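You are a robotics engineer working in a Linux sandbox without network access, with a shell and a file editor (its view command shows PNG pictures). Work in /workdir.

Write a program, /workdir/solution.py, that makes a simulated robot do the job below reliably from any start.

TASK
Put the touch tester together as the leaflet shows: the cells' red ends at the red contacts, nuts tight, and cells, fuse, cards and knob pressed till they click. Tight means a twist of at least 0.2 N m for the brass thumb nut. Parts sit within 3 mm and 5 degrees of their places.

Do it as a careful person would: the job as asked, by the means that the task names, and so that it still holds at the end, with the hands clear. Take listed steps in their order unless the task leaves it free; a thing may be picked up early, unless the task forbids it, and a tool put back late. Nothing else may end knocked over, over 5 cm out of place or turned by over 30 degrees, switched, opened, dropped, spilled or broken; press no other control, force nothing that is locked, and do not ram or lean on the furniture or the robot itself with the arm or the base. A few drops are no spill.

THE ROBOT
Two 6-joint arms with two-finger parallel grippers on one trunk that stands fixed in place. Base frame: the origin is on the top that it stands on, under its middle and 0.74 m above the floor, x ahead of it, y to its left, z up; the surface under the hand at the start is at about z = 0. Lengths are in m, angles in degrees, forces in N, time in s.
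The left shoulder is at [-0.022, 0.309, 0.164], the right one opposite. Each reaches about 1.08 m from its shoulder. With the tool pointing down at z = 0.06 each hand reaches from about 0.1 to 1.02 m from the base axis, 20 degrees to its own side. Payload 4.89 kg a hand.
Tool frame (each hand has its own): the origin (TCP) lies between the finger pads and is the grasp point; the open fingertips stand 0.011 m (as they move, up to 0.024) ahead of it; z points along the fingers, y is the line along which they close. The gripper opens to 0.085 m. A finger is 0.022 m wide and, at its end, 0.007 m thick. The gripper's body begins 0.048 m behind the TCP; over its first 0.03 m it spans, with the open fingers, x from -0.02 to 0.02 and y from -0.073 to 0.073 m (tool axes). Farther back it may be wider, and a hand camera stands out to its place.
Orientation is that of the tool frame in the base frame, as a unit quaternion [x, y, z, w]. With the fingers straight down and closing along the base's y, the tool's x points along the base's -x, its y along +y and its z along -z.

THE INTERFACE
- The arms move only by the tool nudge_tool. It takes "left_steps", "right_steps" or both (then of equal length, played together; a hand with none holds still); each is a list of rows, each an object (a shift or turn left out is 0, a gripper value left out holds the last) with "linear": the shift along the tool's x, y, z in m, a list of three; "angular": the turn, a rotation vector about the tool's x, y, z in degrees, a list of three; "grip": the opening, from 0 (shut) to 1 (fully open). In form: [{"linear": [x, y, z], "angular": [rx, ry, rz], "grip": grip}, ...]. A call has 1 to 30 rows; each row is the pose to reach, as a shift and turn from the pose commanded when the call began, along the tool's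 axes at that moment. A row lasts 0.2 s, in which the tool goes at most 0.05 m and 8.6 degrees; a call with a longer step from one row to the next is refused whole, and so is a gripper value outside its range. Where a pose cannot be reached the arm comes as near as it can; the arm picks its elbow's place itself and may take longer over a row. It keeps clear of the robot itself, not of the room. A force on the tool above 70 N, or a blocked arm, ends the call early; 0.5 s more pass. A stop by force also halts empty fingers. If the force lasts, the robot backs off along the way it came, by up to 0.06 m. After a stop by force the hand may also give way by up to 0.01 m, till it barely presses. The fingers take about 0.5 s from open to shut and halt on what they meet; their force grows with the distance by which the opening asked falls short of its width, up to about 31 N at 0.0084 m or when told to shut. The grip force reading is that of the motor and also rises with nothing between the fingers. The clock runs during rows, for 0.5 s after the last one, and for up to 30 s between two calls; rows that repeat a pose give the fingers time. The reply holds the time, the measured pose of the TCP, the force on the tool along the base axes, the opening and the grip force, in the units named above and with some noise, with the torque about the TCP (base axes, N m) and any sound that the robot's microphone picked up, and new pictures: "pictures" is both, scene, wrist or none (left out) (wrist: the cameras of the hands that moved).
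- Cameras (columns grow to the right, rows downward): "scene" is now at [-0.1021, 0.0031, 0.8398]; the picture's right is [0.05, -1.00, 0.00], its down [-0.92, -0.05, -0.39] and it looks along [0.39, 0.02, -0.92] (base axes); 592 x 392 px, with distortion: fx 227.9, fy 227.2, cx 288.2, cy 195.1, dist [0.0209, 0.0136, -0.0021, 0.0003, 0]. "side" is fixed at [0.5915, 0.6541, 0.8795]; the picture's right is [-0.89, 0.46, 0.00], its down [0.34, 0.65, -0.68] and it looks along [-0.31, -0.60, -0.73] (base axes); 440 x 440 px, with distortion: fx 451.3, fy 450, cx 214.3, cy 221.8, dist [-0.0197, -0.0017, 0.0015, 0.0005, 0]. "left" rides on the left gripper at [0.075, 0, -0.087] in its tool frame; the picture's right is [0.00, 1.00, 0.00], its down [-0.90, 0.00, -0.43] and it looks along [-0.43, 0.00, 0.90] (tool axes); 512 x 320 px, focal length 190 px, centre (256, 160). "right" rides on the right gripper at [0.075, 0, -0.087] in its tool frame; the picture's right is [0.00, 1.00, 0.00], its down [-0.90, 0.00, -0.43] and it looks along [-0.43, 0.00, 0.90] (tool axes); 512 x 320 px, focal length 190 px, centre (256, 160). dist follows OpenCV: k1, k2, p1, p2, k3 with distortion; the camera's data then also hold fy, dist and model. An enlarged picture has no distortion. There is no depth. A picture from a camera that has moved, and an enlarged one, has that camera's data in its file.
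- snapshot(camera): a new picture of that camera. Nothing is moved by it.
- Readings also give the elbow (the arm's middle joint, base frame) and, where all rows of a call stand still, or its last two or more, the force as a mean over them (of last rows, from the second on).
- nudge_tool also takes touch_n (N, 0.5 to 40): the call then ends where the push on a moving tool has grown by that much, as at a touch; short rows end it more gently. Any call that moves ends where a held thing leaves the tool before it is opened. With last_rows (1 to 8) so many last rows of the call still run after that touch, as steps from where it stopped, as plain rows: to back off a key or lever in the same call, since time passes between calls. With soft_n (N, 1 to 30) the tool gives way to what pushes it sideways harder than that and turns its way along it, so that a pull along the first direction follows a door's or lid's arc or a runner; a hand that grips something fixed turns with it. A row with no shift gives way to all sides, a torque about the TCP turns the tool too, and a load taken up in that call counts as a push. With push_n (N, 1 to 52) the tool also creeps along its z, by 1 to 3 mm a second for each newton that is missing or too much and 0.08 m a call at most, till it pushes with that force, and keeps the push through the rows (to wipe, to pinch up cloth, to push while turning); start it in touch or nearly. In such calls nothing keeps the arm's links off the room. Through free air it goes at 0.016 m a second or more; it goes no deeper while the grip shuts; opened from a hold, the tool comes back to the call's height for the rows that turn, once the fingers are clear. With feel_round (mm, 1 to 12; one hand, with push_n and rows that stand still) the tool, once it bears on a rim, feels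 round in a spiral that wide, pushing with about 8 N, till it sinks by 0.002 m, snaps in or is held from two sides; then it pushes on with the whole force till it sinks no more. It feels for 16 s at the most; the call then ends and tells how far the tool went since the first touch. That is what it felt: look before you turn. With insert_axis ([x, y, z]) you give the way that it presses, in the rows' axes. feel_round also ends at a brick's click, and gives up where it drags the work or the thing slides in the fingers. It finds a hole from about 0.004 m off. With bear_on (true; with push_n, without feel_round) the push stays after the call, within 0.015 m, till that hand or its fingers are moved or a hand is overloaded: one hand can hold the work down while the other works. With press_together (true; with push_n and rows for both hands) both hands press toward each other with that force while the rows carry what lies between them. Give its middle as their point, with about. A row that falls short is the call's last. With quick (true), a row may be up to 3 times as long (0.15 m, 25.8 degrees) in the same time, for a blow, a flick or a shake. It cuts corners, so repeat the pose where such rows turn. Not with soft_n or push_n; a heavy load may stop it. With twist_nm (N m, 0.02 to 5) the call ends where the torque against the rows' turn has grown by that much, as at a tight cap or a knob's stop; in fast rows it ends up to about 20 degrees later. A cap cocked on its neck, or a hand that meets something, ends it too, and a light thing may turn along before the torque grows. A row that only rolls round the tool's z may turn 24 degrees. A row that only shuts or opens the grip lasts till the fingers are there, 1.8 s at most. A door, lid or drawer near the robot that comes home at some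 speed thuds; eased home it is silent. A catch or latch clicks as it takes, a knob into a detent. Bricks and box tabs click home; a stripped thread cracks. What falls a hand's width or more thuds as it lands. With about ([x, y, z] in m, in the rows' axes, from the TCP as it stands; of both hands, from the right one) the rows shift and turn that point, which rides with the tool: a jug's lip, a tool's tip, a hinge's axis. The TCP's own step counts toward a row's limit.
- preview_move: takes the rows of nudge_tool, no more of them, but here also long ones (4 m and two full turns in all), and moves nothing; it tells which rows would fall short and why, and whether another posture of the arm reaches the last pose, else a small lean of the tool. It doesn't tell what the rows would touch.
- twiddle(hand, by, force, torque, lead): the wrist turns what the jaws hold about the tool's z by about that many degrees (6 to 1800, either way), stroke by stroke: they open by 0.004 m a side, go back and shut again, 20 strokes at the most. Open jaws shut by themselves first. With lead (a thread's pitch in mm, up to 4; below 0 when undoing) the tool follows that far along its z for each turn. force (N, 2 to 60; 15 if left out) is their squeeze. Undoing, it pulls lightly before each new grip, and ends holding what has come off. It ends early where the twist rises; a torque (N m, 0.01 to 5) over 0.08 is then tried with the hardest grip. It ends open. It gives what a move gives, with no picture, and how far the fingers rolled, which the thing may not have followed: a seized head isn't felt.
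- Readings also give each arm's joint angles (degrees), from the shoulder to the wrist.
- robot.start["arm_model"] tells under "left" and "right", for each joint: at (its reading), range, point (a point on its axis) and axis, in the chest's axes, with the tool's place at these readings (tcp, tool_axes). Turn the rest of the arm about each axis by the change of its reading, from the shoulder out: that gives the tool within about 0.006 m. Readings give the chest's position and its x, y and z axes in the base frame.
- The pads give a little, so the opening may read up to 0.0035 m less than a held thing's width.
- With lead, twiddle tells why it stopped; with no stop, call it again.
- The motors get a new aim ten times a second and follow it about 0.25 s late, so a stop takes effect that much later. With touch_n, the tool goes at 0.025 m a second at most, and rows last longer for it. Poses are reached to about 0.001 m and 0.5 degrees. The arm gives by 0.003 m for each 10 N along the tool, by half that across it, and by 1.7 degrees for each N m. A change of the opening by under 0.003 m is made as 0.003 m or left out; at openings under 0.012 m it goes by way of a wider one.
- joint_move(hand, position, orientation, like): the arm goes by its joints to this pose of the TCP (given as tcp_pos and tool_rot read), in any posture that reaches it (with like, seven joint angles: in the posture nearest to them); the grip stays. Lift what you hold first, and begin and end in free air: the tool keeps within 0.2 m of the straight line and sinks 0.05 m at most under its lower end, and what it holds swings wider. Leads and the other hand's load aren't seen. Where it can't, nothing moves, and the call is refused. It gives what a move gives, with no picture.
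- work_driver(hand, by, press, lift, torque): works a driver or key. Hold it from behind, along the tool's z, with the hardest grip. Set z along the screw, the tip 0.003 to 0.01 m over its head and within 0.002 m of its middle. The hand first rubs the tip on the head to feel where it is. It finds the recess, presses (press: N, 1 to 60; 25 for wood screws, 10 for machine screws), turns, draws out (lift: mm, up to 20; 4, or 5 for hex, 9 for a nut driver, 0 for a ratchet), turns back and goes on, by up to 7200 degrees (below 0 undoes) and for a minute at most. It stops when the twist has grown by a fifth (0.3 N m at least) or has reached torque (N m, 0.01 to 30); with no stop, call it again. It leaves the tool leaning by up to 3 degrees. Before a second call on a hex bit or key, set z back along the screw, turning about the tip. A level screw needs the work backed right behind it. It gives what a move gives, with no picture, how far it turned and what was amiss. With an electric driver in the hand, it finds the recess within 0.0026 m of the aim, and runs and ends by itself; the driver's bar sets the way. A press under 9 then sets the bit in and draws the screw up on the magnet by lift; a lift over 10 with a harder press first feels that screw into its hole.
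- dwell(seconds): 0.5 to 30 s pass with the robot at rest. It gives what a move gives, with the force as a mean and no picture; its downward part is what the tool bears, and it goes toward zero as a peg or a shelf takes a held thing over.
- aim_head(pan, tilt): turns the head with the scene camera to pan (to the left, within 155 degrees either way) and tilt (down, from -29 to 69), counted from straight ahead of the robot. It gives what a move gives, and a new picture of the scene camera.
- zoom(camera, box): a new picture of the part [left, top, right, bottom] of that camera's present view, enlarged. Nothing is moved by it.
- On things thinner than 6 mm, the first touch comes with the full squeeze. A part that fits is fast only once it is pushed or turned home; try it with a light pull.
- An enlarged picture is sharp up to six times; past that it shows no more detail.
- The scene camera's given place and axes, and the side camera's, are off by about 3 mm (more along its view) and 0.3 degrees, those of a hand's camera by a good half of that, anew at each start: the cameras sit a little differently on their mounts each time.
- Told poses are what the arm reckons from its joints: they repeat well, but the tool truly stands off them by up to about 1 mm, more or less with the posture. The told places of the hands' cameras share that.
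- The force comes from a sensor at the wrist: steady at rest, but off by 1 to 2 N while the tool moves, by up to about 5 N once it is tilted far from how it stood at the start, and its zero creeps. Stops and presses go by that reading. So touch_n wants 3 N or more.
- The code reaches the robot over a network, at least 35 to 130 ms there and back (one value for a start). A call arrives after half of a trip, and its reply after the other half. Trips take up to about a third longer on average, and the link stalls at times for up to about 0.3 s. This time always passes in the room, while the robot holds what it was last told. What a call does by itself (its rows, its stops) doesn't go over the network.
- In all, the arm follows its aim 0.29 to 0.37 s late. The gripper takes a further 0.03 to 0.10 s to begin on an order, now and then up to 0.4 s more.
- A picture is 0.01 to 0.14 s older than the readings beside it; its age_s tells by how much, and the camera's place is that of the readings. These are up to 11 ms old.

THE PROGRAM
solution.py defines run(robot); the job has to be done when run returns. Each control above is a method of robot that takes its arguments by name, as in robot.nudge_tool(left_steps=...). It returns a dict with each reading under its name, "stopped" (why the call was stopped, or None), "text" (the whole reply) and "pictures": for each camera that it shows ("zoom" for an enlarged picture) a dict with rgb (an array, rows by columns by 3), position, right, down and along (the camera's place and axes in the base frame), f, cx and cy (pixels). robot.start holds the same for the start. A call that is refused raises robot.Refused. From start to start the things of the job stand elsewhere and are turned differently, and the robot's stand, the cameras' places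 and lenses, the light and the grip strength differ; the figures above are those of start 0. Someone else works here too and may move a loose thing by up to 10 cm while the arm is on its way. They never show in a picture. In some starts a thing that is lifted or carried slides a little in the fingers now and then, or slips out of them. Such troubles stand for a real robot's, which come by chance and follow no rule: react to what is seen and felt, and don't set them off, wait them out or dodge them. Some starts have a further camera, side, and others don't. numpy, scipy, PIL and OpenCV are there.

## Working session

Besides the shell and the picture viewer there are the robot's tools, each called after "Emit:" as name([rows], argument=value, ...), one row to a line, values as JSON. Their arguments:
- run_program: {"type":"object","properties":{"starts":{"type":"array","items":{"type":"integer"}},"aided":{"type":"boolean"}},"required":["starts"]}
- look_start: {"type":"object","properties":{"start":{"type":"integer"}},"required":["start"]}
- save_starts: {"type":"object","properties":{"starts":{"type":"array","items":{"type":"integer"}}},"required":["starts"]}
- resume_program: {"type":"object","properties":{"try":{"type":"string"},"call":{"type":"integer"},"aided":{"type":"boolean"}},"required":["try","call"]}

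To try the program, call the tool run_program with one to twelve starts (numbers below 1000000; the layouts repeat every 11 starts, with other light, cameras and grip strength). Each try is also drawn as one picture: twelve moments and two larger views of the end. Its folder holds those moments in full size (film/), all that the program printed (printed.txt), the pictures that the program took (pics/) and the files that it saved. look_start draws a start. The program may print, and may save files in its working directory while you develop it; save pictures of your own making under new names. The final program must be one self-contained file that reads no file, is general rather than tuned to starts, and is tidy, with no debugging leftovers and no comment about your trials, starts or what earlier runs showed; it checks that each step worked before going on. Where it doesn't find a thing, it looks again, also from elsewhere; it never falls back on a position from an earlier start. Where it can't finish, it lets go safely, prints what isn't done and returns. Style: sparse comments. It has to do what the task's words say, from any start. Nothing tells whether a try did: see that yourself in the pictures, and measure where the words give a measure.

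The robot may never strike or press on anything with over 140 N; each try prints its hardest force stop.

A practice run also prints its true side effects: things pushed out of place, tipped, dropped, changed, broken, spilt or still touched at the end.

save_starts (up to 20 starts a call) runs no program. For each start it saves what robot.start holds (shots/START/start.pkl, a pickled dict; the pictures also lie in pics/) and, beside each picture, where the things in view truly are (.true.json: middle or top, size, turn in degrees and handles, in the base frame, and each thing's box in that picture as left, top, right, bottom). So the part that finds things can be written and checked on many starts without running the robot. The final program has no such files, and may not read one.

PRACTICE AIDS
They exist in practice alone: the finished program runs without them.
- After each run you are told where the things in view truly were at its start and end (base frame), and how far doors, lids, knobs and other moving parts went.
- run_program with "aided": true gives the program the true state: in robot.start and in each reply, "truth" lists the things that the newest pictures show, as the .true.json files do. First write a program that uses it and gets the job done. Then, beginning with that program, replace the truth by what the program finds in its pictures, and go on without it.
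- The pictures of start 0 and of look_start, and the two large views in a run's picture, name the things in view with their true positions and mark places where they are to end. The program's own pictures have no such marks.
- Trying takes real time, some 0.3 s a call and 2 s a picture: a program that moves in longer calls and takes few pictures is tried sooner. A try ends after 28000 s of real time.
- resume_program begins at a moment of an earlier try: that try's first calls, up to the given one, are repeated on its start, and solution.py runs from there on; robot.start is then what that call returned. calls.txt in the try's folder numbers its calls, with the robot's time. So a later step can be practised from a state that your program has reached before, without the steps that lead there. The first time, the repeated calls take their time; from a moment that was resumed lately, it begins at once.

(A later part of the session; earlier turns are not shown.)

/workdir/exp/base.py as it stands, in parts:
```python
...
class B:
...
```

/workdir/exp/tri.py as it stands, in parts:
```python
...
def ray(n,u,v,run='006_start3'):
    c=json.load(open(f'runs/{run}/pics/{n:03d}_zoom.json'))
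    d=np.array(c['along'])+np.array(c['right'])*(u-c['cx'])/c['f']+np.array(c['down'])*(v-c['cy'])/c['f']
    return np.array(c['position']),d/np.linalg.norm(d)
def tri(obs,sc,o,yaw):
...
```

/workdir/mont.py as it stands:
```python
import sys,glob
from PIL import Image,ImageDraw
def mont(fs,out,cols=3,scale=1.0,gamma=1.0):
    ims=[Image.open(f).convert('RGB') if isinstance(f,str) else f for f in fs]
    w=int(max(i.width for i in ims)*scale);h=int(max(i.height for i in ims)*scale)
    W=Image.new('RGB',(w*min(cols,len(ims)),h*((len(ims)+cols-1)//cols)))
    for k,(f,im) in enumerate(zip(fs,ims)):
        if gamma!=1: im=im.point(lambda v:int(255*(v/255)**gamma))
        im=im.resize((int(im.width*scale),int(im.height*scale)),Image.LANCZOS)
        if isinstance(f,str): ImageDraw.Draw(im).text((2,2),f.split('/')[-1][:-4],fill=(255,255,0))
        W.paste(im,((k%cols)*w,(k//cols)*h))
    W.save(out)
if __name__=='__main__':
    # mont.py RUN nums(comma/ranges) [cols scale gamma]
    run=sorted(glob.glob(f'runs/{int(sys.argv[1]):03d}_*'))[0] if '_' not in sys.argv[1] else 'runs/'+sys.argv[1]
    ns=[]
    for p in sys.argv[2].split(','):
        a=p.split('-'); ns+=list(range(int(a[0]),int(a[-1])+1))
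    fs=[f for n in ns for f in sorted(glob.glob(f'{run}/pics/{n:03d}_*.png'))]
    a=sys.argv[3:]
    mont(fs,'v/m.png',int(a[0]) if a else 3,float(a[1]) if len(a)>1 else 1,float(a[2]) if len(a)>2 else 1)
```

```bash
cd /workdir; cat > src/a_geom.py <<'E'
"""Assembles the touch tester with two arms, guided by the hand cameras."""
import itertools
import math

import cv2
import numpy as np
from scipy.spatial import ConvexHull
from scipy.spatial.transform import Rotation

MM = 0.001
EX, EY, EZ = np.eye(3)
DOWN = np.diag([-1.0, 1.0, -1.0])


# ---------------------------------------------------------------- poses

def rot(vector):
    """Rotation matrix of a rotation vector in degrees."""
    return cv2.Rodrigues(np.radians(np.asarray(vector, float)))[0]


def rotvec(R):
    return np.degrees(Rotation.from_matrix(R).as_rotvec())


def pose(p=(0, 0, 0), R=None):
    T = np.eye(4)
    T[:3, 3] = p
    if R is not None:
        T[:3, :3] = R
    return T


def at(x=0.0, y=0.0, z=0.0, R=None):
    """A pose given in millimetres."""
    return pose(np.array([x, y, z]) * MM, R)


def inv(T):
    return pose(-T[:3, :3].T @ T[:3, 3], T[:3, :3].T)


def apply(T, points):
    return np.asarray(points) @ T[:3, :3].T + T[:3, 3]


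def shifted(T, shift):
    return pose(T[:3, 3] + shift, T[:3, :3])


def unit(v):
    return np.asarray(v, float) / np.linalg.norm(v)


def frame(z, x):
    z = unit(z)
    x = unit(x - z * (np.asarray(x) @ z))
    return np.column_stack([x, np.cross(z, x), z])


def heading(v):
    return math.degrees(math.atan2(v[1], v[0]))


def flat(p, yaw):
    return pose(p, rot(EZ * yaw))


def angle(a, b):
    return math.degrees(math.acos(np.clip(unit(a) @ unit(b), -1, 1)))


def gap(A, B):
    """Distance and angle between two poses."""
    cosine = (np.trace(A[:3, :3].T @ B[:3, :3]) - 1) / 2
    return np.linalg.norm(A[:3, 3] - B[:3, 3]), math.degrees(math.acos(np.clip(cosine, -1, 1)))


# ---------------------------------------------------------------- shapes (built in millimetres)

def box(x0, x1, y0, y1, z0, z1):
    return np.array(list(itertools.product((x0, x1), (y0, y1), (z0, z1))), float)


def ring(x, y, r, z, n=24, phase=0.0):
    a = np.radians(phase) + np.arange(n) * 2 * np.pi / n
    return np.column_stack([x + r * np.cos(a), y + r * np.sin(a), np.full(n, z)])


def lathe(x, y, profile, n=24, phase=0.0):
    return np.vstack([ring(x, y, r, z, n, phase) for r, z in profile])


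def rounded(x0, x1, y0, y1, z0, z1, r):
    a = math.sqrt(2) - 1
    offsets = np.array([np.roll([1, a, a], k) for k in range(3)]) * r
    corners = box(x0 + r, x1 - r, y0 + r, y1 - r, z0 + r, z1 - r)
    signs = box(-1, 1, -1, 1, -1, 1)
    return (corners[:, None] + signs[:, None] * offsets).reshape(-1, 3)


def rect(x0, x1, y0, y1, z):
    return np.array([[x0, y0, z], [x1, y0, z], [x1, y1, z], [x0, y1, z]], float)


class Shape:
    """Convex solids and flat marks, as edges to match and as planes that hide."""

    def __init__(self, solids=(), marks=(), smooth=(), hiding=()):
        points, edges, self.planes, self.corners = [], [], [], []
        count = 0
        for kind, group in (("sharp", solids), ("smooth", smooth), ("hiding", hiding)):
            for solid in group:
                solid = np.asarray(solid, float) * MM
                hull = ConvexHull(solid)
                faces = hull.equations
                self.planes.append(np.unique(faces.round(7), axis=0))
                self.corners.append(solid)
                for i, (simplex, others) in enumerate(zip(hull.simplices, hull.neighbors)):
                    for k, j in enumerate(others):
                        cosine = faces[i, :3] @ faces[j, :3]
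                        if kind != "hiding" and i < j and cosine < 0.9999:
                            ends = np.delete(simplex, k) + count
                            edges.append((*ends, *faces[i, :3], *faces[j, :3], kind == "sharp" and cosine < 0.8))
                points.append(solid)
                count += len(solid)
        for mark in marks:
            mark = np.asarray(mark, float) * MM
            normal = unit(np.cross(mark[1] - mark[0], mark[2] - mark[1]))
            for k in range(len(mark)):
                edges.append((count + k, count + (k + 1) % len(mark), *normal, *normal, True))
            points.append(mark)
            count += len(mark)
        edges = np.array(edges, float).reshape(-1, 9)
        self.points = np.vstack(points)
        self.ends = edges[:, :2].astype(int)
        self.normals = edges[:, 2:8].reshape(-1, 2, 3)
        self.sharp = edges[:, 8] > 0
        self.middle = (self.points.min(0) + self.points.max(0)) / 2

    def hides(self, eye, points, grow=0.0):
        """Which points are hidden from the eye; both in the shape's own frame."""
        hidden = np.zeros(len(points), bool)
        rays = points - eye
        length = np.linalg.norm(rays, axis=1)
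        rays = rays / length[:, None]
        for planes, corners in zip(self.planes, self.corners):
            centre = corners.mean(0) - eye
            reach = np.linalg.norm(corners - corners.mean(0), axis=1).max() + 2 * abs(grow)
            near = np.flatnonzero(centre @ centre - (rays @ centre) ** 2 < reach ** 2)
            if not len(near):
                continue
            rate = rays[near] @ planes[:, :3].T
            rate[np.abs(rate) < 1e-9] = 1e-9
            t = (grow - planes[:, :3] @ eye - planes[:, 3]) / rate
            enter = np.where(rate < 0, t, 0).max(1)
            leave = np.minimum(np.where(rate > 0, t, 9).min(1), length[near])
            hidden[near] |= leave > enter
        return hidden

    def distance(self, points):
        """Lower bound of the distance of points (own frame) from the solids."""
        return np.min([(points @ p[:, :3].T + p[:, 3]).max(1) for p in self.planes], axis=0)


# ---------------------------------------------------------------- pictures and edge matching

class View:
    """A picture with its camera pose; `screens` are (shape, pose) pairs that block the sight."""

    def __init__(self, picture, correction=None):
        self.rgb = np.asarray(picture["rgb"])
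        self.size = np.array(self.rgb.shape[1::-1])
        self.f = float(picture["f"])
        self.centre = np.array([picture["cx"], picture["cy"]], float)
        axes = np.column_stack([picture[k] for k in ("right", "down", "along")])
        u, _, vt = np.linalg.svd(axes)
        self.told = pose(picture["position"], u @ vt)
        self.T = self.told if correction is None else self.told @ correction
        self.screens = []
        self.tone = cv2.GaussianBlur(np.sqrt(self.rgb.astype(np.float32) + 12), (0, 0), 0.7)

    @property
    def eye(self):
        return self.T[:3, 3]

    def project(self, points):
        local = (np.asarray(points) - self.eye) @ self.T[:3, :3]
        return local[..., :2] / np.maximum(local[..., 2:], 1e-4) * self.f + self.centre

    def rays(self, pixels):
        xy = (np.asarray(pixels, float) - self.centre) / self.f
        return np.concatenate([xy, np.ones_like(xy[..., :1])], -1) @ self.T[:3, :3].T

    def on_level(self, pixels, z):
        rays = self.rays(pixels)
        return self.eye + rays * ((z - self.eye[2]) / np.minimum(rays[..., 2:], -1e-3))

    def inside(self, pixels, margin=0.0):
        return np.all((pixels >= margin) & (pixels <= self.size - margin), axis=-1)

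    def blocked(self, points, grow=0.6 * MM):
        hidden = np.zeros(len(points), bool)
        for shape, T in self.screens:
            back = inv(T)
            hidden |= shape.hides(apply(back, self.eye), apply(back, points), grow)
        return hidden

    def sample(self, image, pixels):
        grid = (np.asarray(pixels) - 0.5).astype(np.float32)
        grid = grid[:, None] if grid.ndim == 2 else grid
        values = cv2.remap(image, grid[..., 0], grid[..., 1], cv2.INTER_LINEAR, borderMode=cv2.BORDER_REPLICATE)
        return values[:, 0] if np.ndim(pixels) == 2 else values


def edge_samples(view, shape, T, spacing=4.0):
    """Visible points on the shape's edges: edge numbers, fractions along them, own-frame points, picture normals."""
    eye = apply(inv(T), view.eye)
    a, b = shape.points[shape.ends[:, 0]], shape.points[shape.ends[:, 1]]
    facing = np.einsum("ijk,ik->ij", shape.normals, eye - a) > 0
    shown = (facing[:, 0] != facing[:, 1]) | (facing[:, 0] & shape.sharp)
    ahead = np.minimum(*[(apply(T, e) - view.eye) @ view.T[:3, 2] for e in (a, b)]) > 0.01
    run = view.project(apply(T, b)) - view.project(apply(T, a))
    length = np.linalg.norm(run, axis=1)
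    edges = np.flatnonzero(shown & ahead & (length > 0.3))
    counts = np.floor(np.minimum(length[edges], 2000) / spacing + (edges * 0.618) % 1).astype(int)
    index = np.repeat(edges, counts)
    fraction = (np.arange(len(index)) - np.repeat(np.cumsum(counts) - counts, counts) + 0.5) / np.repeat(counts, counts)
    points = a[index] + (b - a)[index] * fraction[:, None]
    keep = np.flatnonzero(view.inside(view.project(apply(T, points)), 3))
    keep = keep[~shape.hides(eye, points[keep], -0.05 * MM)]
    keep = keep[~view.blocked(apply(T, points[keep]))]
    along = run[index[keep]] / length[index[keep], None]
    return index[keep], fraction[keep], points[keep], np.column_stack([along[:, 1], -along[:, 0]])


def edge_offsets(view, pixels, normals, width):
    """Offset along each normal to the likeliest edge within about `width` pixels, and its weight."""
    reach = int(math.ceil(2.2 * width)) + 2
    steps = np.arange(-reach, reach + 1, dtype=float)
    line = pixels[:, None] + normals[:, None] * steps[None, :, None]
    along = np.column_stack([-normals[:, 1], normals[:, 0]])[:, None]
    profile = sum(view.sample(view.tone, line + along * k) for k in (-1.5, 0, 1.5)) / 3
    slope = np.linalg.norm(profile[:, 2:] - profile[:, :-2], axis=2)
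    left, mid, right = slope[:, :-2], slope[:, 1:-1], slope[:, 2:]
    offsets = steps[2:-2] + 0.5 * (right - left) / np.maximum(2 * mid - left - right, 1e-6)
    offsets = np.clip(offsets, steps[2:-2] - 0.5, steps[2:-2] + 0.5)
    strength = mid ** 2 / (mid ** 2 + 0.7 ** 2) * ((mid >= left) & (mid > right))
    best = np.argmax(strength * np.exp(-0.5 * (offsets / (1.5 * width)) ** 2), axis=1)
    rows = np.arange(len(best))
    return offsets[rows, best], strength[rows, best]


FREE = (15, 15, 15, 15, 15, 15)
UPRIGHT = (15, 15, 0.5, 0.15, 0.15, 15)


def fit(views, shape, T, slack=UPRIGHT, width=6.0, axes=None):
    """Refines a pose on the pictures' edges. `slack` is how far (mm, degrees) it may plausibly move
    along and about `axes` (default: the base axes). Returns the pose and the share of edges that match."""
    axes = np.eye(3) if axes is None else axes
    slack = np.maximum(np.array(slack, float), 1e-3)
    moved = np.zeros(6)
    widths = [max(width * 0.7 ** k, 1.0) for k in range(int(math.log(max(width, 1)) / 0.357) + 4)]
    score = 0.0
    for w in widths:
        pivot = apply(T, shape.middle)
        rows, offsets, strengths = [], [], []
        for view in views:
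            _, _, points, normals = edge_samples(view, shape, T, 3.0 + 0.5 * w)
            if len(points) < 5:
                continue
            world = apply(T, points)
            pixels = view.project(world)
            offset, strength = edge_offsets(view, pixels, normals, w)
            motions = [np.broadcast_to(e * MM, world.shape) for e in axes.T]
            motions += [np.cross(e, world - pivot) * math.radians(1) for e in axes.T]
            rows.append(np.column_stack([((view.project(world + 0.01 * m) - pixels) * normals).sum(1) * 100
                                         for m in motions]))
            offsets.append(offset)
            strengths.append(strength)
        if not rows:
            return T, 0.0
        J, offset, strength = np.vstack(rows), np.concatenate(offsets), np.concatenate(strengths)
        step = np.zeros(6)
        for scale in (2.0, 1.2, 0.8, 0.6):
            weight = strength / (1 + ((offset - J @ step) / (scale * w)) ** 2) ** 2 / (4.0 * w ** 2)
            step = np.linalg.solve(J.T @ (J * weight[:, None]) + np.diag(slack ** -2.0),
                                   J.T @ (weight * offset) - moved * slack ** -2.0)
        moved += step
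        turn = rot(axes @ step[3:])
        T = pose(pivot + turn @ (T[:3, 3] - pivot) + axes @ step[:3] * MM, turn @ T[:3, :3])
        score = float(np.mean(strength * (np.abs(offset - J @ step) < 1.2)))
    return T, score
E
cat > exp/meas.py <<'E'
import sys,json,glob
exec(open('src/a_geom.py').read())
from PIL import Image
def load(run,n,corr=None):
    f=glob.glob(f'runs/{run}/pics/{n:03d}_*.json' if isinstance(n,int) else f'runs/{run}/pics/{n}.json')[0]
    c=json.load(open(f)); c['rgb']=np.array(Image.open(f[:-4]+'png').convert('RGB')); v=View(c,corr); v.n=n; return v
def draw(view,items,scale=2,gamma=0.65):
    im=cv2.resize((255*(view.rgb/255.)**gamma).astype(np.uint8),None,fx=scale,fy=scale,interpolation=cv2.INTER_CUBIC)
    for shape,T in items:
        _,_,P,N=edge_samples(view,shape,T,3.0)
        if not len(P): continue
        px=view.project(apply(T,P)); o,s=edge_offsets(view,px,N,1.0)
        for (u,v),oo,ss in zip(px,o,s):
            col=(0,255,0) if abs(oo)<0.8 and ss>0.3 else (255,0,255)
            cv2.circle(im,(int((u*scale-0.5)*16),int((v*scale-0.5)*16)),10,col,-1,cv2.LINE_AA,4)
    return Image.fromarray(im)
def delta(x): return pose(np.array(x[:3])*MM,rot(x[3:6]))
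def bundle(jobs,dims,free,widths,he=None,he_free=True,verbose=True,dim_sigma=2.0,view_sigma=0.15):
    """jobs: list of dict(make=fn(dims)->Shape, T=pose, views=[..], slack=6); views have .hand and .stop (pose group)."""
    he=he or {'left':np.zeros(6),'right':np.zeros(6)}
    stops=sorted({v.stop for j in jobs for v in j['views']}); so={s:np.zeros(3) for s in stops}
    names=list(free); d0=dict(dims); mv=[np.zeros(6) for j in jobs]
    oD=12+6*len(jobs); oS=oD+len(names); n=oS+3*len(stops)
    for w in widths:
        Js,rs,ws=[],[],[]
        for ji,j in enumerate(jobs):
            sh=j['make'](dims); dP={}
            for k in names:
                d=dict(dims); d[k]+=0.01; dp=(j['make'](d,raw=True)*MM-sh.points)*100
                if np.abs(dp).max()>0: dP[k]=dp
            for v in j['views']:
                v.T=shifted(v.told@delta(he[v.hand]),so[v.stop]*MM); T=j['T']
                if 'inhand' in j: T=v.told@T; v.T=v.told@delta(he[v.hand])
                idx,fr,P,N=edge_samples(v,sh,T,3+0.5*w)
                if len(P)<5: continue
                W=apply(T,P); px=v.project(W); o,s=edge_offsets(v,px,N,w)
                col=lambda m:((v.project(W+0.01*m)-px)*N).sum(1)*100
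                J=np.zeros((len(P),n)); b=0 if v.hand=='left' else 6
                for a in range(3):
                    J[:,b+a]=col(-v.T[:3,a]*MM); J[:,b+3+a]=col(-np.cross(v.T[:3,a],W-v.eye)*np.radians(1))
                    J[:,12+6*ji+a]=col(T[:3,a]*MM); J[:,15+6*ji+a]=col(np.cross(T[:3,a],W-T[:3,3])*np.radians(1))
                    if 'inhand' not in j: J[:,oS+3*stops.index(v.stop)+a]=col(-np.eye(3)[a]*MM)
                for k,dp in dP.items():
                    m=dp[sh.ends[idx,0]]*(1-fr[:,None])+dp[sh.ends[idx,1]]*fr[:,None]
                    J[:,oD+names.index(k)]=col(m@T[:3,:3].T)
                Js.append(J);rs.append(o);ws.append(s)
        J,r,s=np.vstack(Js),np.concatenate(rs),np.concatenate(ws)
        sig=np.r_[np.tile([2,2,2,.3,.3,.3] if he_free else [1e-4]*6,2),np.concatenate([np.maximum(j['slack'],1e-4) for j in jobs]),np.full(len(names),dim_sigma),np.full(3*len(stops),view_sigma)]
        cur=np.r_[he['left']*he_free,he['right']*he_free,np.concatenate(mv),[dims[k]-d0[k] for k in names],np.concatenate([so[s_] for s_ in stops])]
        st=np.zeros(n)
        for sc in (2,1.2,.8,.6):
            wt=s/(1+((r-J@st)/(sc*w))**2)**2/(4*w*w); H=J.T@(J*wt[:,None])+np.diag(sig**-2.)
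            st=np.linalg.solve(H,J.T@(wt*r)-cur*sig**-2.)
        he['left']=he['left']+st[:6]; he['right']=he['right']+st[6:12]
        for ji,j in enumerate(jobs): x=st[12+6*ji:18+6*ji]; mv[ji]+=x; j['T']=j['T']@delta(x)
        for i,k in enumerate(names): dims[k]+=st[oD+i]
        for i,s_ in enumerate(stops): so[s_]+=st[oS+3*i:oS+3*i+3]
    sd=np.sqrt(np.diag(np.linalg.inv(H)))
    if verbose:
        print('match',np.mean(s*(abs(r-J@st)<1.2)).round(2),'he',{k:v.round(2) for k,v in he.items()},'sd',sd[6:12].round(2))
        print(', '.join(f'{k}={dims[k]:.2f}'+('?' if sd[oD+i]>0.25 else '') for i,k in enumerate(names)))
        for j in jobs: print(' T',(j['T'][:3,3]*1000).round(1),rotvec(j['T'][:3,:3]).round(2))
        print(' stops',np.abs(np.array(list(so.values()))).max(0).round(2))
    return he
def shape_maker(fn):
    def make(d,raw=False):
        kw=fn(type('D',(),d))
        if raw: return np.vstack([np.asarray(s,float) for k in('solids','smooth','hiding','marks') for s in kw.get(k,())])
        return Shape(**kw)
    return make
E
cat > exp/m1.py <<'E'
exec(open('exp/meas.py').read())
import pickle
from mont import mont
def chassis(d):
    s=[box(-d.X,d.X,-d.Y,-d.Y+d.wall,0,d.H),box(-d.X,d.X,d.Y-d.wall,d.Y,0,d.H),box(-d.X,-d.X+d.wall,-d.Y,d.Y,0,d.H),box(d.X-d.wall,d.X,-d.Y,d.Y,0,d.H),box(-d.X,d.X,-d.Y,d.Y,0,d.floor)]
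    sm=[]
    for k in(-1,1):
        s+=[lathe(k*d.sx,d.sy,[(d.hr,d.floor),(d.hr,d.hz)],6),lathe(k*d.px,d.py0,[(d.pr,d.floor),(d.pr,d.pz)],6),lathe(k*d.px,d.py1,[(d.pr,d.floor),(d.pr,d.pz)],6)]
        sm+=[lathe(k*d.sx,d.sy,[(d.sr,d.hz),(d.sr,d.sz-2),(d.sr2,d.sz)]),lathe(k*d.px,d.py1,[(d.pinr,d.pz),(d.pinr,d.pinz-2),(d.pinr2,d.pinz)],12)]
        for e in(-1,1):
            x=k*d.cx; a,b,c=x+e*d.ci,x+e*d.co,x+e*d.ct
            s.append([(xx,d.cy+yy*d.cw,zz) for yy in(-1,1) for xx,zz in((a,d.floor),(b,d.floor),(b,d.cz),(c,d.cz),(a,d.cz2))])
            for g in(-1,1):
                s.append([(x+e*xx,d.cy+g*yy,zz) for xx in(d.k0,d.k1) for yy,zz in((d.ki,d.floor),(d.ko,d.floor),(d.ko,d.kz),(d.kt,d.kz),(d.ki,d.kz2))])
        s.append(box(k*d.cx-d.ci,k*d.cx+d.ci,d.cy-d.bw,d.cy+d.bw,d.floor,d.bz))
        s.append([(k*xx,d.cy+yy*d.fy,zz) for yy in(-1,1) for xx,zz in((d.fi,d.floor),(d.fx,d.floor),(d.fx,d.fz),(d.ft,d.fz),(d.fi,d.fz2))])
        s.append([(xx*d.fx,d.cy+k*yy,zz) for xx in(-1,1) for yy,zz in((d.fyi,d.floor),(d.fy,d.floor),(d.fy,d.fz),(d.fyt,d.fz),(d.fyi,d.fz2))])
    return dict(solids=s,smooth=sm)
D=dict(X=105,Y=90,wall=3,H=36,floor=3,sx=88,sy=-20,hr=4.6,hz=36,sr=3,sr2=2,sz=51,px=68,py0=12,py1=48,pr=3.5,pz=16,pinr=1.6,pinr2=.8,pinz=23,cx=52,cy=-52,ci=33,co=36,ct=34.5,cw=8,cz=27,cz2=23,k0=21,k1=31,ki=9.5,ko=12.5,kt=11,kz=23,kz2=20,bw=7,bz=7,fx=5,fy=12,fi=.8,ft=2.5,fz=14,fz2=11,fyi=8,fyt=9.5)
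D={k:float(v) for k,v in D.items()}
def views(ns,hand,run='006_start3'):
    out=[]
    for n in ns:
        if glob.glob(f'runs/{run}/pics/{n:03d}_zoom.json'):
            v=load(run,n); v.hand=hand; v.stop=(hand,)+tuple((v.told[:3,3]*200).round()); out.append(v)
    for v in out:
        for u in out:
            if gap(u.told,v.told)[0]<0.002: v.stop=u.stop; break
    return out
if __name__=='__main__':
    V=views(range(21,50),'right'); mk=shape_maker(chassis)
    job=dict(make=mk,T=flat([0.3,0.01,0],-91),views=V,slack=np.array([3,3,.3,.05,.05,1]))
    he=bundle([job],D,[],[20,14,10,8,6,5,4,3])
    fr=[k for k in D if k not in('X','Y')]
    he=bundle([job],D,fr,[8,6,6,5,4,4,3,3,2,2,1.5,1.5,1,1,1],he)
    pickle.dump((D,he,job['T']),open('exp/m1.pkl','wb'))
    mont([draw(v,[(mk(D),job['T'])],1.7) for v in V if v.n in(21,30,45,47)],'v/m.png',2)
E
time PYTHONPATH=. python3 exp/m1.py
```

```text
Traceback (most recent call last):
  File "/workdir/exp/m1.py", line 1, in <module>
    exec(open('exp/meas.py').read())
    ~~~~^^^^^^^^^^^^^^^^^^^^^^^^^^^^
  File "<string>", line 2, in <module>
  File "<string>", line 5, in <module>
ModuleNotFoundError: No module named 'cv2'

real	0m0.056s
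user	0m0.033s
sys	0m0.016s
```

View /workdir/v/m.png

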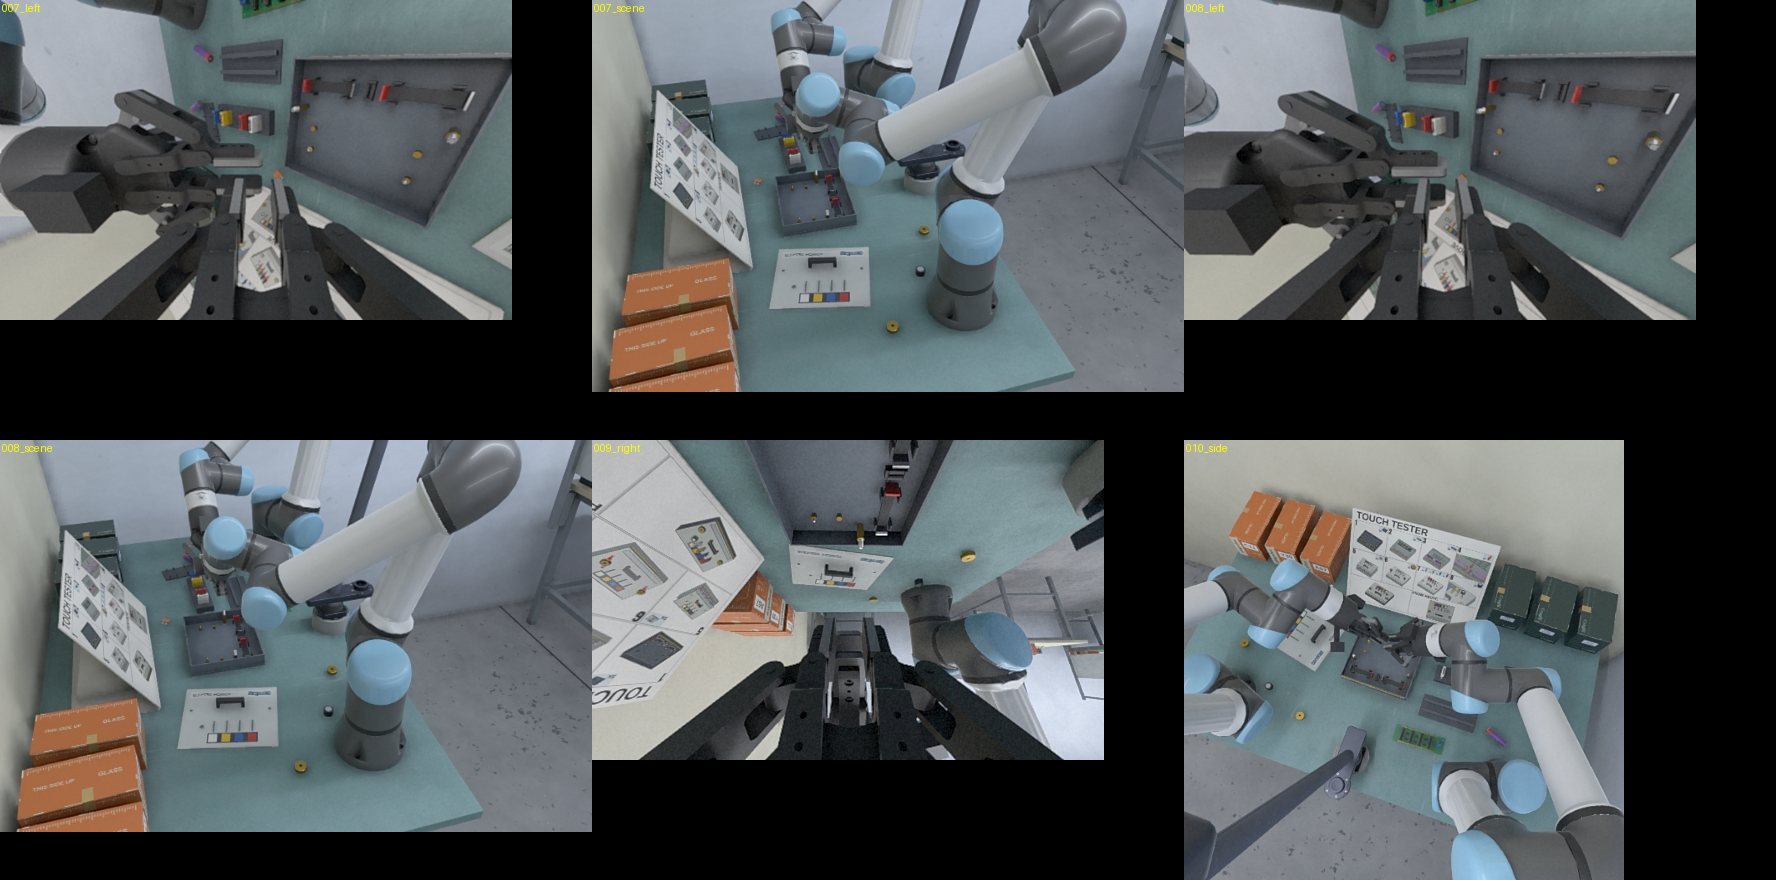

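```bash
cd /workdir; sed -i "s/^import sys,json,glob/import sys,json,glob; sys.path.insert(0,'\/workdir')/" exp/meas.py; time python3 exp/m1.py
```

```text
match 0.46 he {'left': array([0., 0., 0., 0., 0., 0.]), 'right': array([-0.81, -0.95, -1.82,  0.04,  0.01, -0.01])} sd [0.43 0.35 0.29 0.08 0.14 0.26]

 T [299.4  10.1  -0. ] [-2.000e-02  1.000e-02 -9.135e+01]
 stops [0.1  0.05 0.05]
match 0.71 he {'left': array([0., 0., 0., 0., 0., 0.]), 'right': array([-0.68, -0.62, -5.77,  0.06, -0.03,  0.  ])} sd [0.31 0.29 0.57 0.02 0.12 0.26]
wall=-0.01, H=33.94?, floor=5.44?, sx=90.36, sy=-20.76, hr=4.99, hz=34.89?, sr=3.16, sr2=1.77?, sz=50.23?, px=69.90, py0=12.15, py1=49.15, pr=4.04, pz=13.70?, pinr=1.05, pinr2=0.30?, pinz=22.09?, cx=53.46, cy=-53.71, ci=33.86, co=37.21, ct=35.47, cw=8.26, cz=25.11?, cz2=20.70?, k0=20.58, k1=30.85, ki=9.74, ko=12.90, kt=10.96, kz=21.83?, kz2=20.57?, bw=6.99, bz=9.76?, fx=5.16, fy=12.38, fi=2.77, ft=2.31, fz=15.70?, fz2=11.00?, fyi=9.79?, fyt=9.40
 T [ 2.999e+02  1.010e+01 -1.000e-01] [-3.000e-02 -2.000e-02 -9.137e+01]
 stops [0.12 0.05 0.14]
real	0m8.544s
user	0m10.869s
sys	0m0.344s
```

View /workdir/v/m.png

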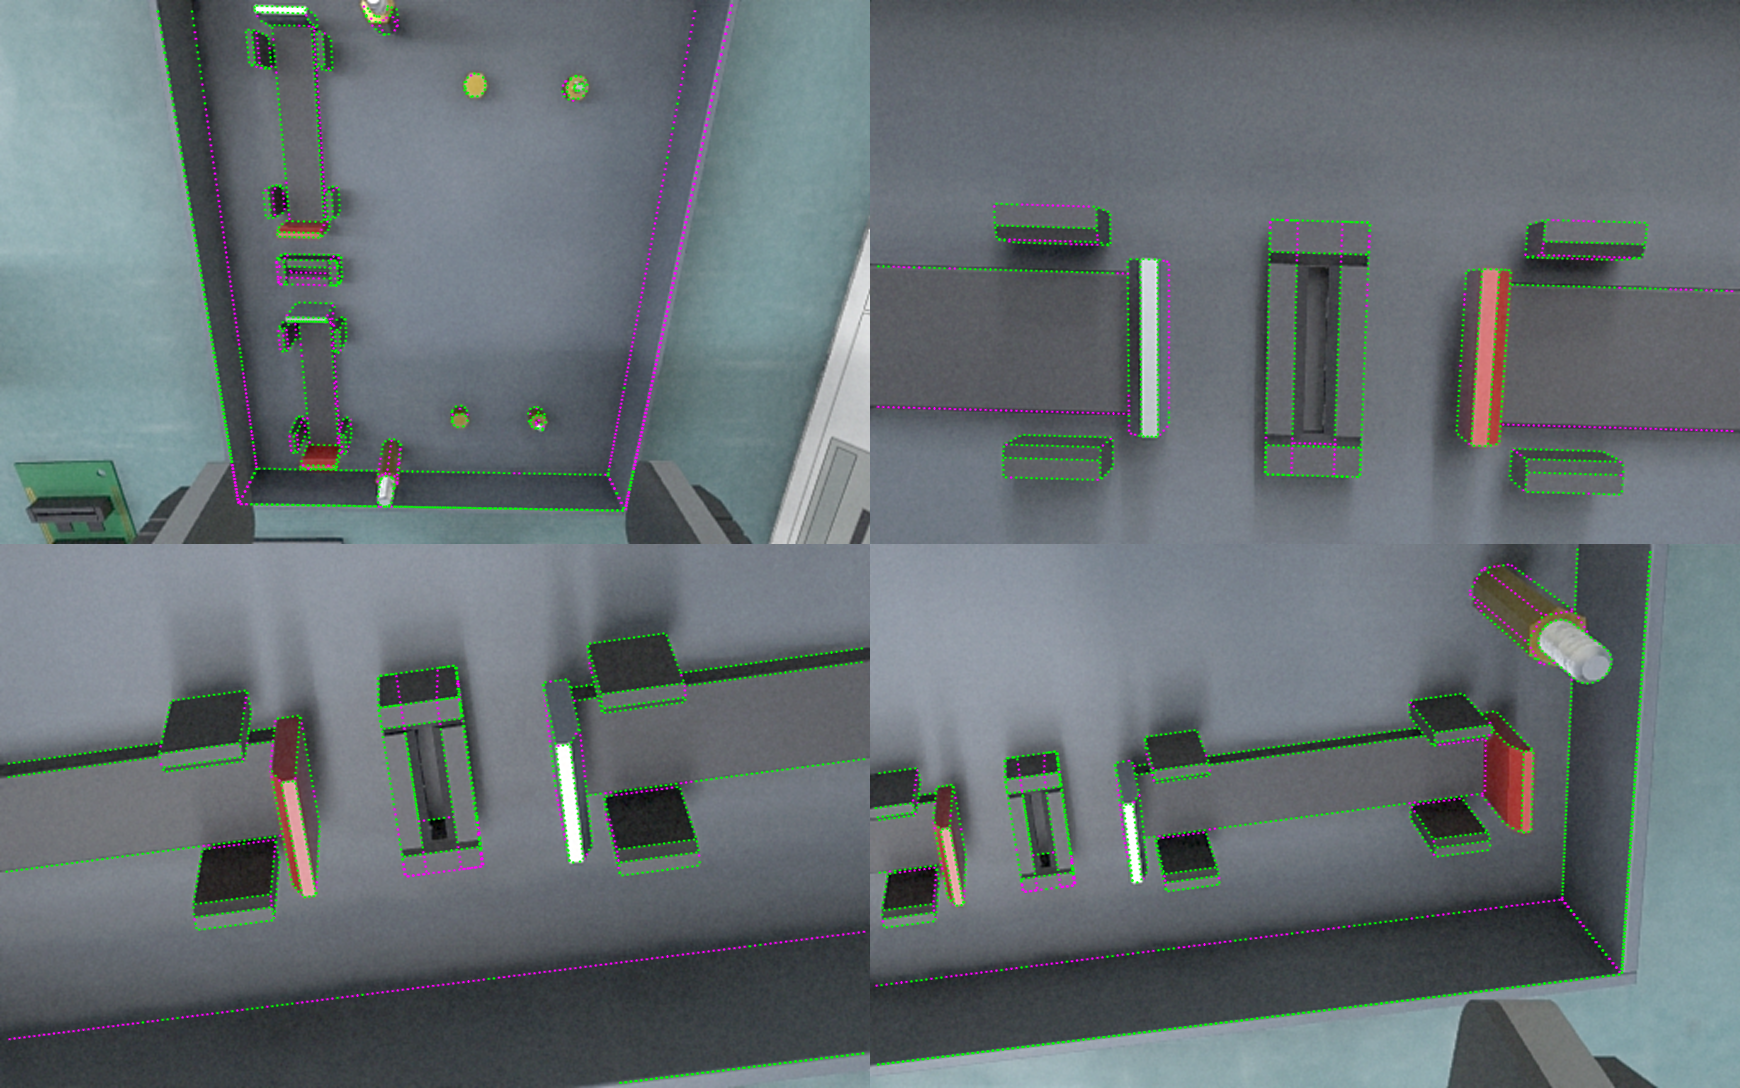

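```bash
cd /workdir; cat > exp/m1b.py <<'E'
exec(open('exp/m1.py').read().split("if __name__")[0])
V=views(list(range(21,50)),'right'); mk=shape_maker(chassis)
v=load('004_start3',18); v.hand='right'; v.stop='x'; V.append(v)
v=load('006_start3','000_right'); v.hand='right'; v.stop='y'; V.append(v)
D.update(H=36,floor=6,hz=36,sz=51,pz=16,pinz=24,cz=27,cz2=23,kz=24,kz2=22,bz=10,fz=17,fz2=14,fi=1,ft=2.3,pinr=1.3,k0=20,k1=30,hr=4.85,pr=4)
job=dict(make=mk,T=flat([0.2998,0.0101,0],-91.37),views=V,slack=np.array([3,3,.05,.02,.02,1]))
he={'left':np.zeros(6),'right':np.array([-.7,-.6,-1,0,0,0])}
he=bundle([job],D,['H','floor','hz','sz','pz','pinz','cz','cz2','kz','kz2','bz','fz','fz2'],[8,6,5,4,3,3,2,2,1.5,1],he)
fr=[k for k in D if k not in('X','Y','wall','sx','px','cx','cy')]
he=bundle([job],D,fr,[4,3,3,2,2,1.5,1.5,1,1,1],he)
pickle.dump((D,he,job['T']),open('exp/m1.pkl','wb'))
mont([draw(v,[(mk(D),job['T'])],1.5) for v in V if v.n in(18,29,33,47)],'v/m.png',2)
E
python3 exp/m1b.py
```

```text
Traceback (most recent call last):
  File "/workdir/exp/m1b.py", line 8, in <module>
    he=bundle([job],D,['H','floor','hz','sz','pz','pinz','cz','cz2','kz','kz2','bz','fz','fz2'],[8,6,5,4,3,3,2,2,1.5,1],he)
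  File "<string>", line 21, in bundle
TypeError: '<' not supported between instances of 'str' and 'tuple'
```

View /workdir/v/m.png

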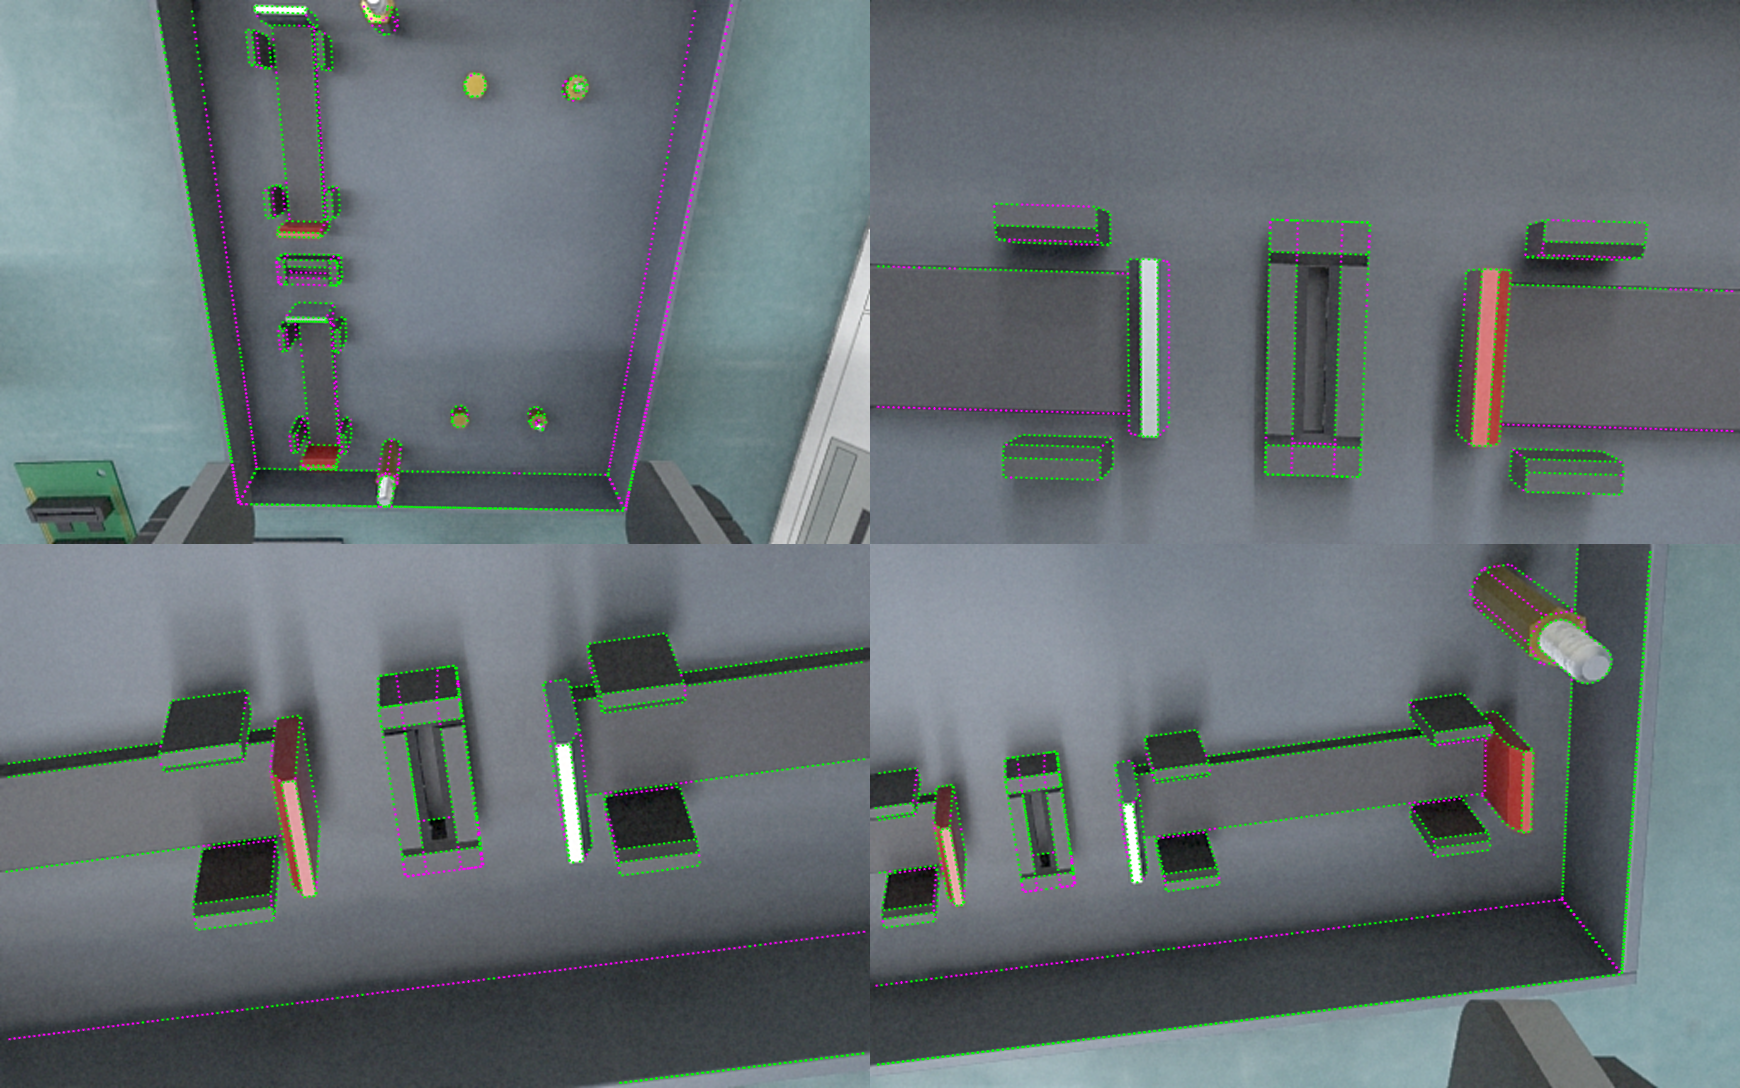

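```bash
cd /workdir; sed -i 's/stops=sorted({v.stop for j in jobs for v in j\[.views.\]})/stops=sorted({v.stop for j in jobs for v in j["views"]},key=str)/' exp/meas.py; python3 exp/m1b.py && cat > exp/m2.py <<'E'
exec(open('exp/m1.py').read().split("if __name__")[0])
D,he,Tc=pickle.load(open('exp/m1.pkl','rb'))
def board(d):
    s=[box(-d.BX,d.BX,-d.BY,d.BY,0,d.bt)]; m=[]; sm=[rounded(d.ox-d.ow,d.ox+d.ow,-d.ow,d.ow,d.bt-1,d.oz,0.8),lathe(d.ox,0,[(d.shr,d.oz),(d.shr,d.shz2),(d.shr2,d.shz)])]
    for i in range(4):
        x=d.c0+i*d.cp
        for k in(-1,1):
            s.append([(x+k*xx,yy*d.nyt,zz) for yy in(-1,1) for xx,zz in((d.ni,d.bt),(d.nx,d.bt),(d.nx,d.nz),(d.nt,d.nz),(d.ni,d.nz2))])
            s.append([(x+xx*d.nx,k*yy,zz) for xx in(-1,1) for yy,zz in((d.nyi,d.bt),(d.ny,d.bt),(d.ny,d.nz),(d.nyt,d.nz),(d.nyi,d.nz2))])
            if i<3: m.append(rect(x+d.cp/2-d.iw,x+d.cp/2+d.iw,k*d.iy-d.iw,k*d.iy+d.iw,d.iz))
    for k in(-1,1):
        m+=[ring(k*d.hx,d.hy,d.hor,d.bt),rect(d.t0,d.t1,k*d.ty0-d.tw,k*d.ty0+d.tw,d.bt),rect(d.t0,d.t1,k*d.ty1-d.tw,k*d.ty1+d.tw,d.bt)]
    m.append(ring(d.ox,0,d.shr2,d.shz+.01))
    return dict(solids=s,smooth=sm,marks=m)
D.update(BX=75,BY=25,bt=1.6,ox=60,ow=6.5,oz=13.6,shr=3,shr2=2,shz=35.6,shz2=33.5,c0=-48,cp=27,ni=1,nx=4.5,nt=2.2,nz=11.6,nz2=9.6,ny=19,nyi=15.5,nyt=16.7,iw=4,iy=8.5,iz=2.6,hx=68,hy=18,hor=2,t0=-58,t1=49,ty0=20,ty1=22,tw=.5)
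def cover(d):
    s=[box(-105,105,-90,90,0,d.vt)]; m=[ring(-88,-20,d.vr,d.vt),ring(88,-20,d.vr,d.vt),ring(d.vx,d.vy,d.vr2,d.vt),rect(d.f0,d.f1,d.fy0,d.fy1,d.vt)]
    sm=[rounded(-d.dx,d.dx,d.dy-d.dw,d.dy+d.dw,d.dz0,d.dz,d.dr)]
    for k in(-1,1): sm.append(rounded(k*d.lx-d.lw,k*d.lx+d.lw,d.dy-d.lv,d.dy+d.lv,0,d.dz0+1,1.5))
    for i in range(4):
        x=d.s0+i*d.sp; m+=[rect(x-d.sw,x+d.sw,d.vy-d.sl,d.vy+d.sl,d.vt),rect(x-d.qw,x+d.qw,d.q0,d.q1,d.vt)]
    return dict(solids=s,smooth=sm,marks=m)
D.update(vt=2,vr=3.7,vx=60,vy=30,vr2=4.5,f0=-62,f1=45,fy0=50,fy1=78,dx=32,dy=-30,dw=6,dz0=20,dz=28,dr=3,lx=27,lw=5,lv=6,s0=-50,sp=27.3,sw=1.7,sl=16,qw=9.5,q0=53,q1=75)
def fuse(d):
    return dict(smooth=[rounded(-d.ux,d.ux,-d.uy,d.uy,d.uz,d.uz1,d.ur)],solids=[[(xx*t,k*d.ub+yy*w,z) for xx in(-1,1) for yy in(-1,1) for t,w,z in((d.ut,d.uw,d.uz),(d.ut,d.uw,d.uc),(d.ut*.3,d.uw2,d.u0))] for k in(-1,1)])
D.update(ux=2.5,uy=9.5,uz=7.5,uz1=20,ur=1,ub=4.6,ut=.5,uw=2.6,uw2=2.2,uc=1,u0=0)
def card(d):
    return dict(smooth=[rounded(-d.ax,d.ax,-d.ay,d.ay,d.az0,42,d.ar)],solids=[box(-d.at,d.at,-d.aw,d.aw,13,d.az0+.5)],marks=[rect(-d.alx,d.alx,-d.aly,d.aly,42.05)])
D.update(ax=4,ay=15,az0=26,ar=1.5,at=.8,aw=15,alx=2,aly=11)
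def cell(d):
    cyc=lambda P:P[:,[2,0,1]]
    return dict(solids=[cyc(lathe(0,0,[(d.er,d.e0),(d.er,d.e1)],32)),cyc(lathe(0,0,[(d.er,d.e1),(d.er,d.e2)],32))])
D.update(er=9,e0=-32.5,e1=21,e2=31.5)
def knob(d):
    return dict(smooth=[lathe(0,0,[(d.gr,0),(d.gr,d.gz),(d.gr2,16)],32)],marks=[ring(0,0,d.gw,16.05,32)])
D.update(gr=11,gz=14,gr2=9,gw=7)
D={k:float(v) for k,v in D.items()}
M={f.__name__:shape_maker(f) for f in(chassis,board,cover,fuse,card,cell,knob)}
up=np.array([3,3,.05,.02,.02,2])
Rf=rot([0,0,59])@rot([0,-90,0])
J=dict(chassis=dict(T=Tc,views=views(range(21,50),'right'),slack=up),board=dict(T=flat([.111,-.165,0],-88),views=views(range(78,95),'right'),slack=up),
 cover=dict(T=flat([.329,.267,0],-13),views=views(range(99,115),'left'),slack=up),
 fuse=dict(T=pose([.434,-.132,.0025],Rf)@at(0,0,-10),views=views(range(52,58),'right'),slack=np.array([.05,3,3,3,.1,.1])),
 card=dict(T=flat([.322,-.204,.005],-88),views=views(range(59,68),'right'),slack=np.array([2,2,.3,2,2,2])),
 cell=dict(T=pose([.323,-.445,.011],rot([0,0,-66])@rot([0,4,0])),views=views(range(70,75),'right'),slack=np.array([3,3,2,.01,5,5])),
 knob=dict(T=flat([.116,.317,0],0),views=views([118,121],'left'),slack=np.array([3,3,.05,.02,.02,.02])))
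for k in J: J[k]['make']=M[k]
jobs=list(J.values())
he=bundle(jobs,D,[],[16,12,10,8,6,5,4,3],he,verbose=False)
fr=list(D)[list(D).index('bt'):]
he=bundle(jobs,D,fr,[7,6,5,5,4,4,3,3,2,2,1.5,1.5,1,1,1],he)
pickle.dump((D,he,{k:j['T'] for k,j in J.items()}),open('exp/m2.pkl','wb'))
mont([draw(v,[(j['make'](D),j['T'])],1.15) for j in jobs for v in j['views'] if v.n in(84,85,99,104,54,64,67,73,121)],'v/m.png',3)
E
python3 exp/m2.py
```

```text
match 0.64 he {'left': array([0., 0., 0., 0., 0., 0.]), 'right': array([-0.63, -1.22, -1.34, -0.01, -0.06,  0.11])} sd [0.13 0.24 0.41 0.03 0.03 0.04]
H=35.55?, floor=7.59?, hz=35.78?, sz=50.83?, pz=15.57?, pinz=22.57?, cz=26.67?, cz2=22.55?, kz=23.22?, kz2=22.09?, bz=11.51?, fz=17.36?, fz2=12.80?
 T [299.7  10.1  -0. ] [-1.000e-02  1.000e-02 -9.148e+01]
 stops [0.12 0.07 0.16]
match 0.67 he {'left': array([0., 0., 0., 0., 0., 0.]), 'right': array([-0.62, -1.19, -1.27,  0.01, -0.06,  0.12])} sd [0.13 0.23 0.42 0.03 0.03 0.04]
H=35.48?, floor=7.40?, sy=-19.95, hr=4.83, hz=35.88?, sr=3.07, sr2=1.82?, sz=50.86?, py0=12.12, py1=48.12, pr=3.94, pz=15.40?, pinr=1.16, pinr2=0.73?, pinz=22.44?, ci=32.80, co=36.19, ct=34.50, cw=8.05, cz=26.53?, cz2=21.09?, k0=20.02, k1=30.01, ki=9.48, ko=12.57, kt=10.66, kz=23.25?, kz2=22.02?, bw=6.81, bz=11.50?, fx=5.02, fy=12.07, fi=1.09, ft=2.25, fz=17.33?, fz2=12.99?, fyi=9.25, fyt=9.14
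 T [299.6  10.1  -0. ] [-2.00e-02  2.00e-02 -9.15e+01]
 stops [0.11 0.07 0.18]
match 0.73 he {'left': array([-1.44, -1.36, -2.3 , -0.02, -0.1 ,  0.01]), 'right': array([-0.6 , -1.07, -1.39,  0.01, -0.04,  0.  ])} sd [0.15 0.09 0.08 0.02 0.07 0.14]
bt=1.83, ox=59.99, ow=7.02, oz=13.61?, shr=2.95, shr2=3.04, shz=34.15, shz2=33.50?, c0=-50.07, cp=28.01, ni=1.11, nx=4.55, nt=2.34, nz=11.69, nz2=10.51, ny=19.06, nyi=17.33, nyt=16.55, iw=5.73, iy=8.38, iz=5.79, hx=67.97, hy=18.00, hor=2.28, t0=-57.80?, t1=50.07, ty0=20.54, ty1=22.27, tw=0.40, vt=3.28?, vr=3.37, vx=59.94, vy=30.03, vr2=4.52, f0=-61.85, f1=45.92, fy0=49.11, fy1=76.97, dx=31.73, dy=-30.01, dw=5.71, dz0=16.72?, dz=28.02?, dr=2.96, lx=27.94, lw=3.95, lv=6.03, s0=-50.08, sp=28.01, sw=1.83, sl=16.11, qw=9.18, q0=51.90, q1=74.28, ux=2.13, uy=9.53, uz=7.65?, uz1=19.83?, ur=0.97, ub=4.73, ut=0.35, uw=2.80, uw2=2.34, uc=1.03?, u0=-0.02?, ax=4.06, ay=14.94, az0=25.90?, ar=1.92, at=0.93, aw=15.04, alx=1.82, aly=11.01, er=9.03, e0=-32.53?, e1=20.86?, e2=31.72?, gr=10.86, gz=14.48, gr2=9.43, gw=7.19
 T [299.6  10.1   0. ] [-4.000e-02  3.000e-02 -9.138e+01]
 T [ 111.  -165.2   -0. ] [-1.000e-02 -0.000e+00 -8.842e+01]
 T [328.8 266.2  -0. ] [ 0.000e+00  1.000e-02 -1.358e+01]
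 T [ 439.5 -123.3    2.5] [ 45.85 -81.29  45.84]
 T [ 321.6 -205.1    4.6] [ -1.67  -1.35 -87.5 ]
 T [ 323.  -445.     9.3] [  2.15   3.32 -66.05]
 T [114.6 316.5  -0. ] [ 0.  0. -0.]
 stops [0.28 0.26 0.26]
```

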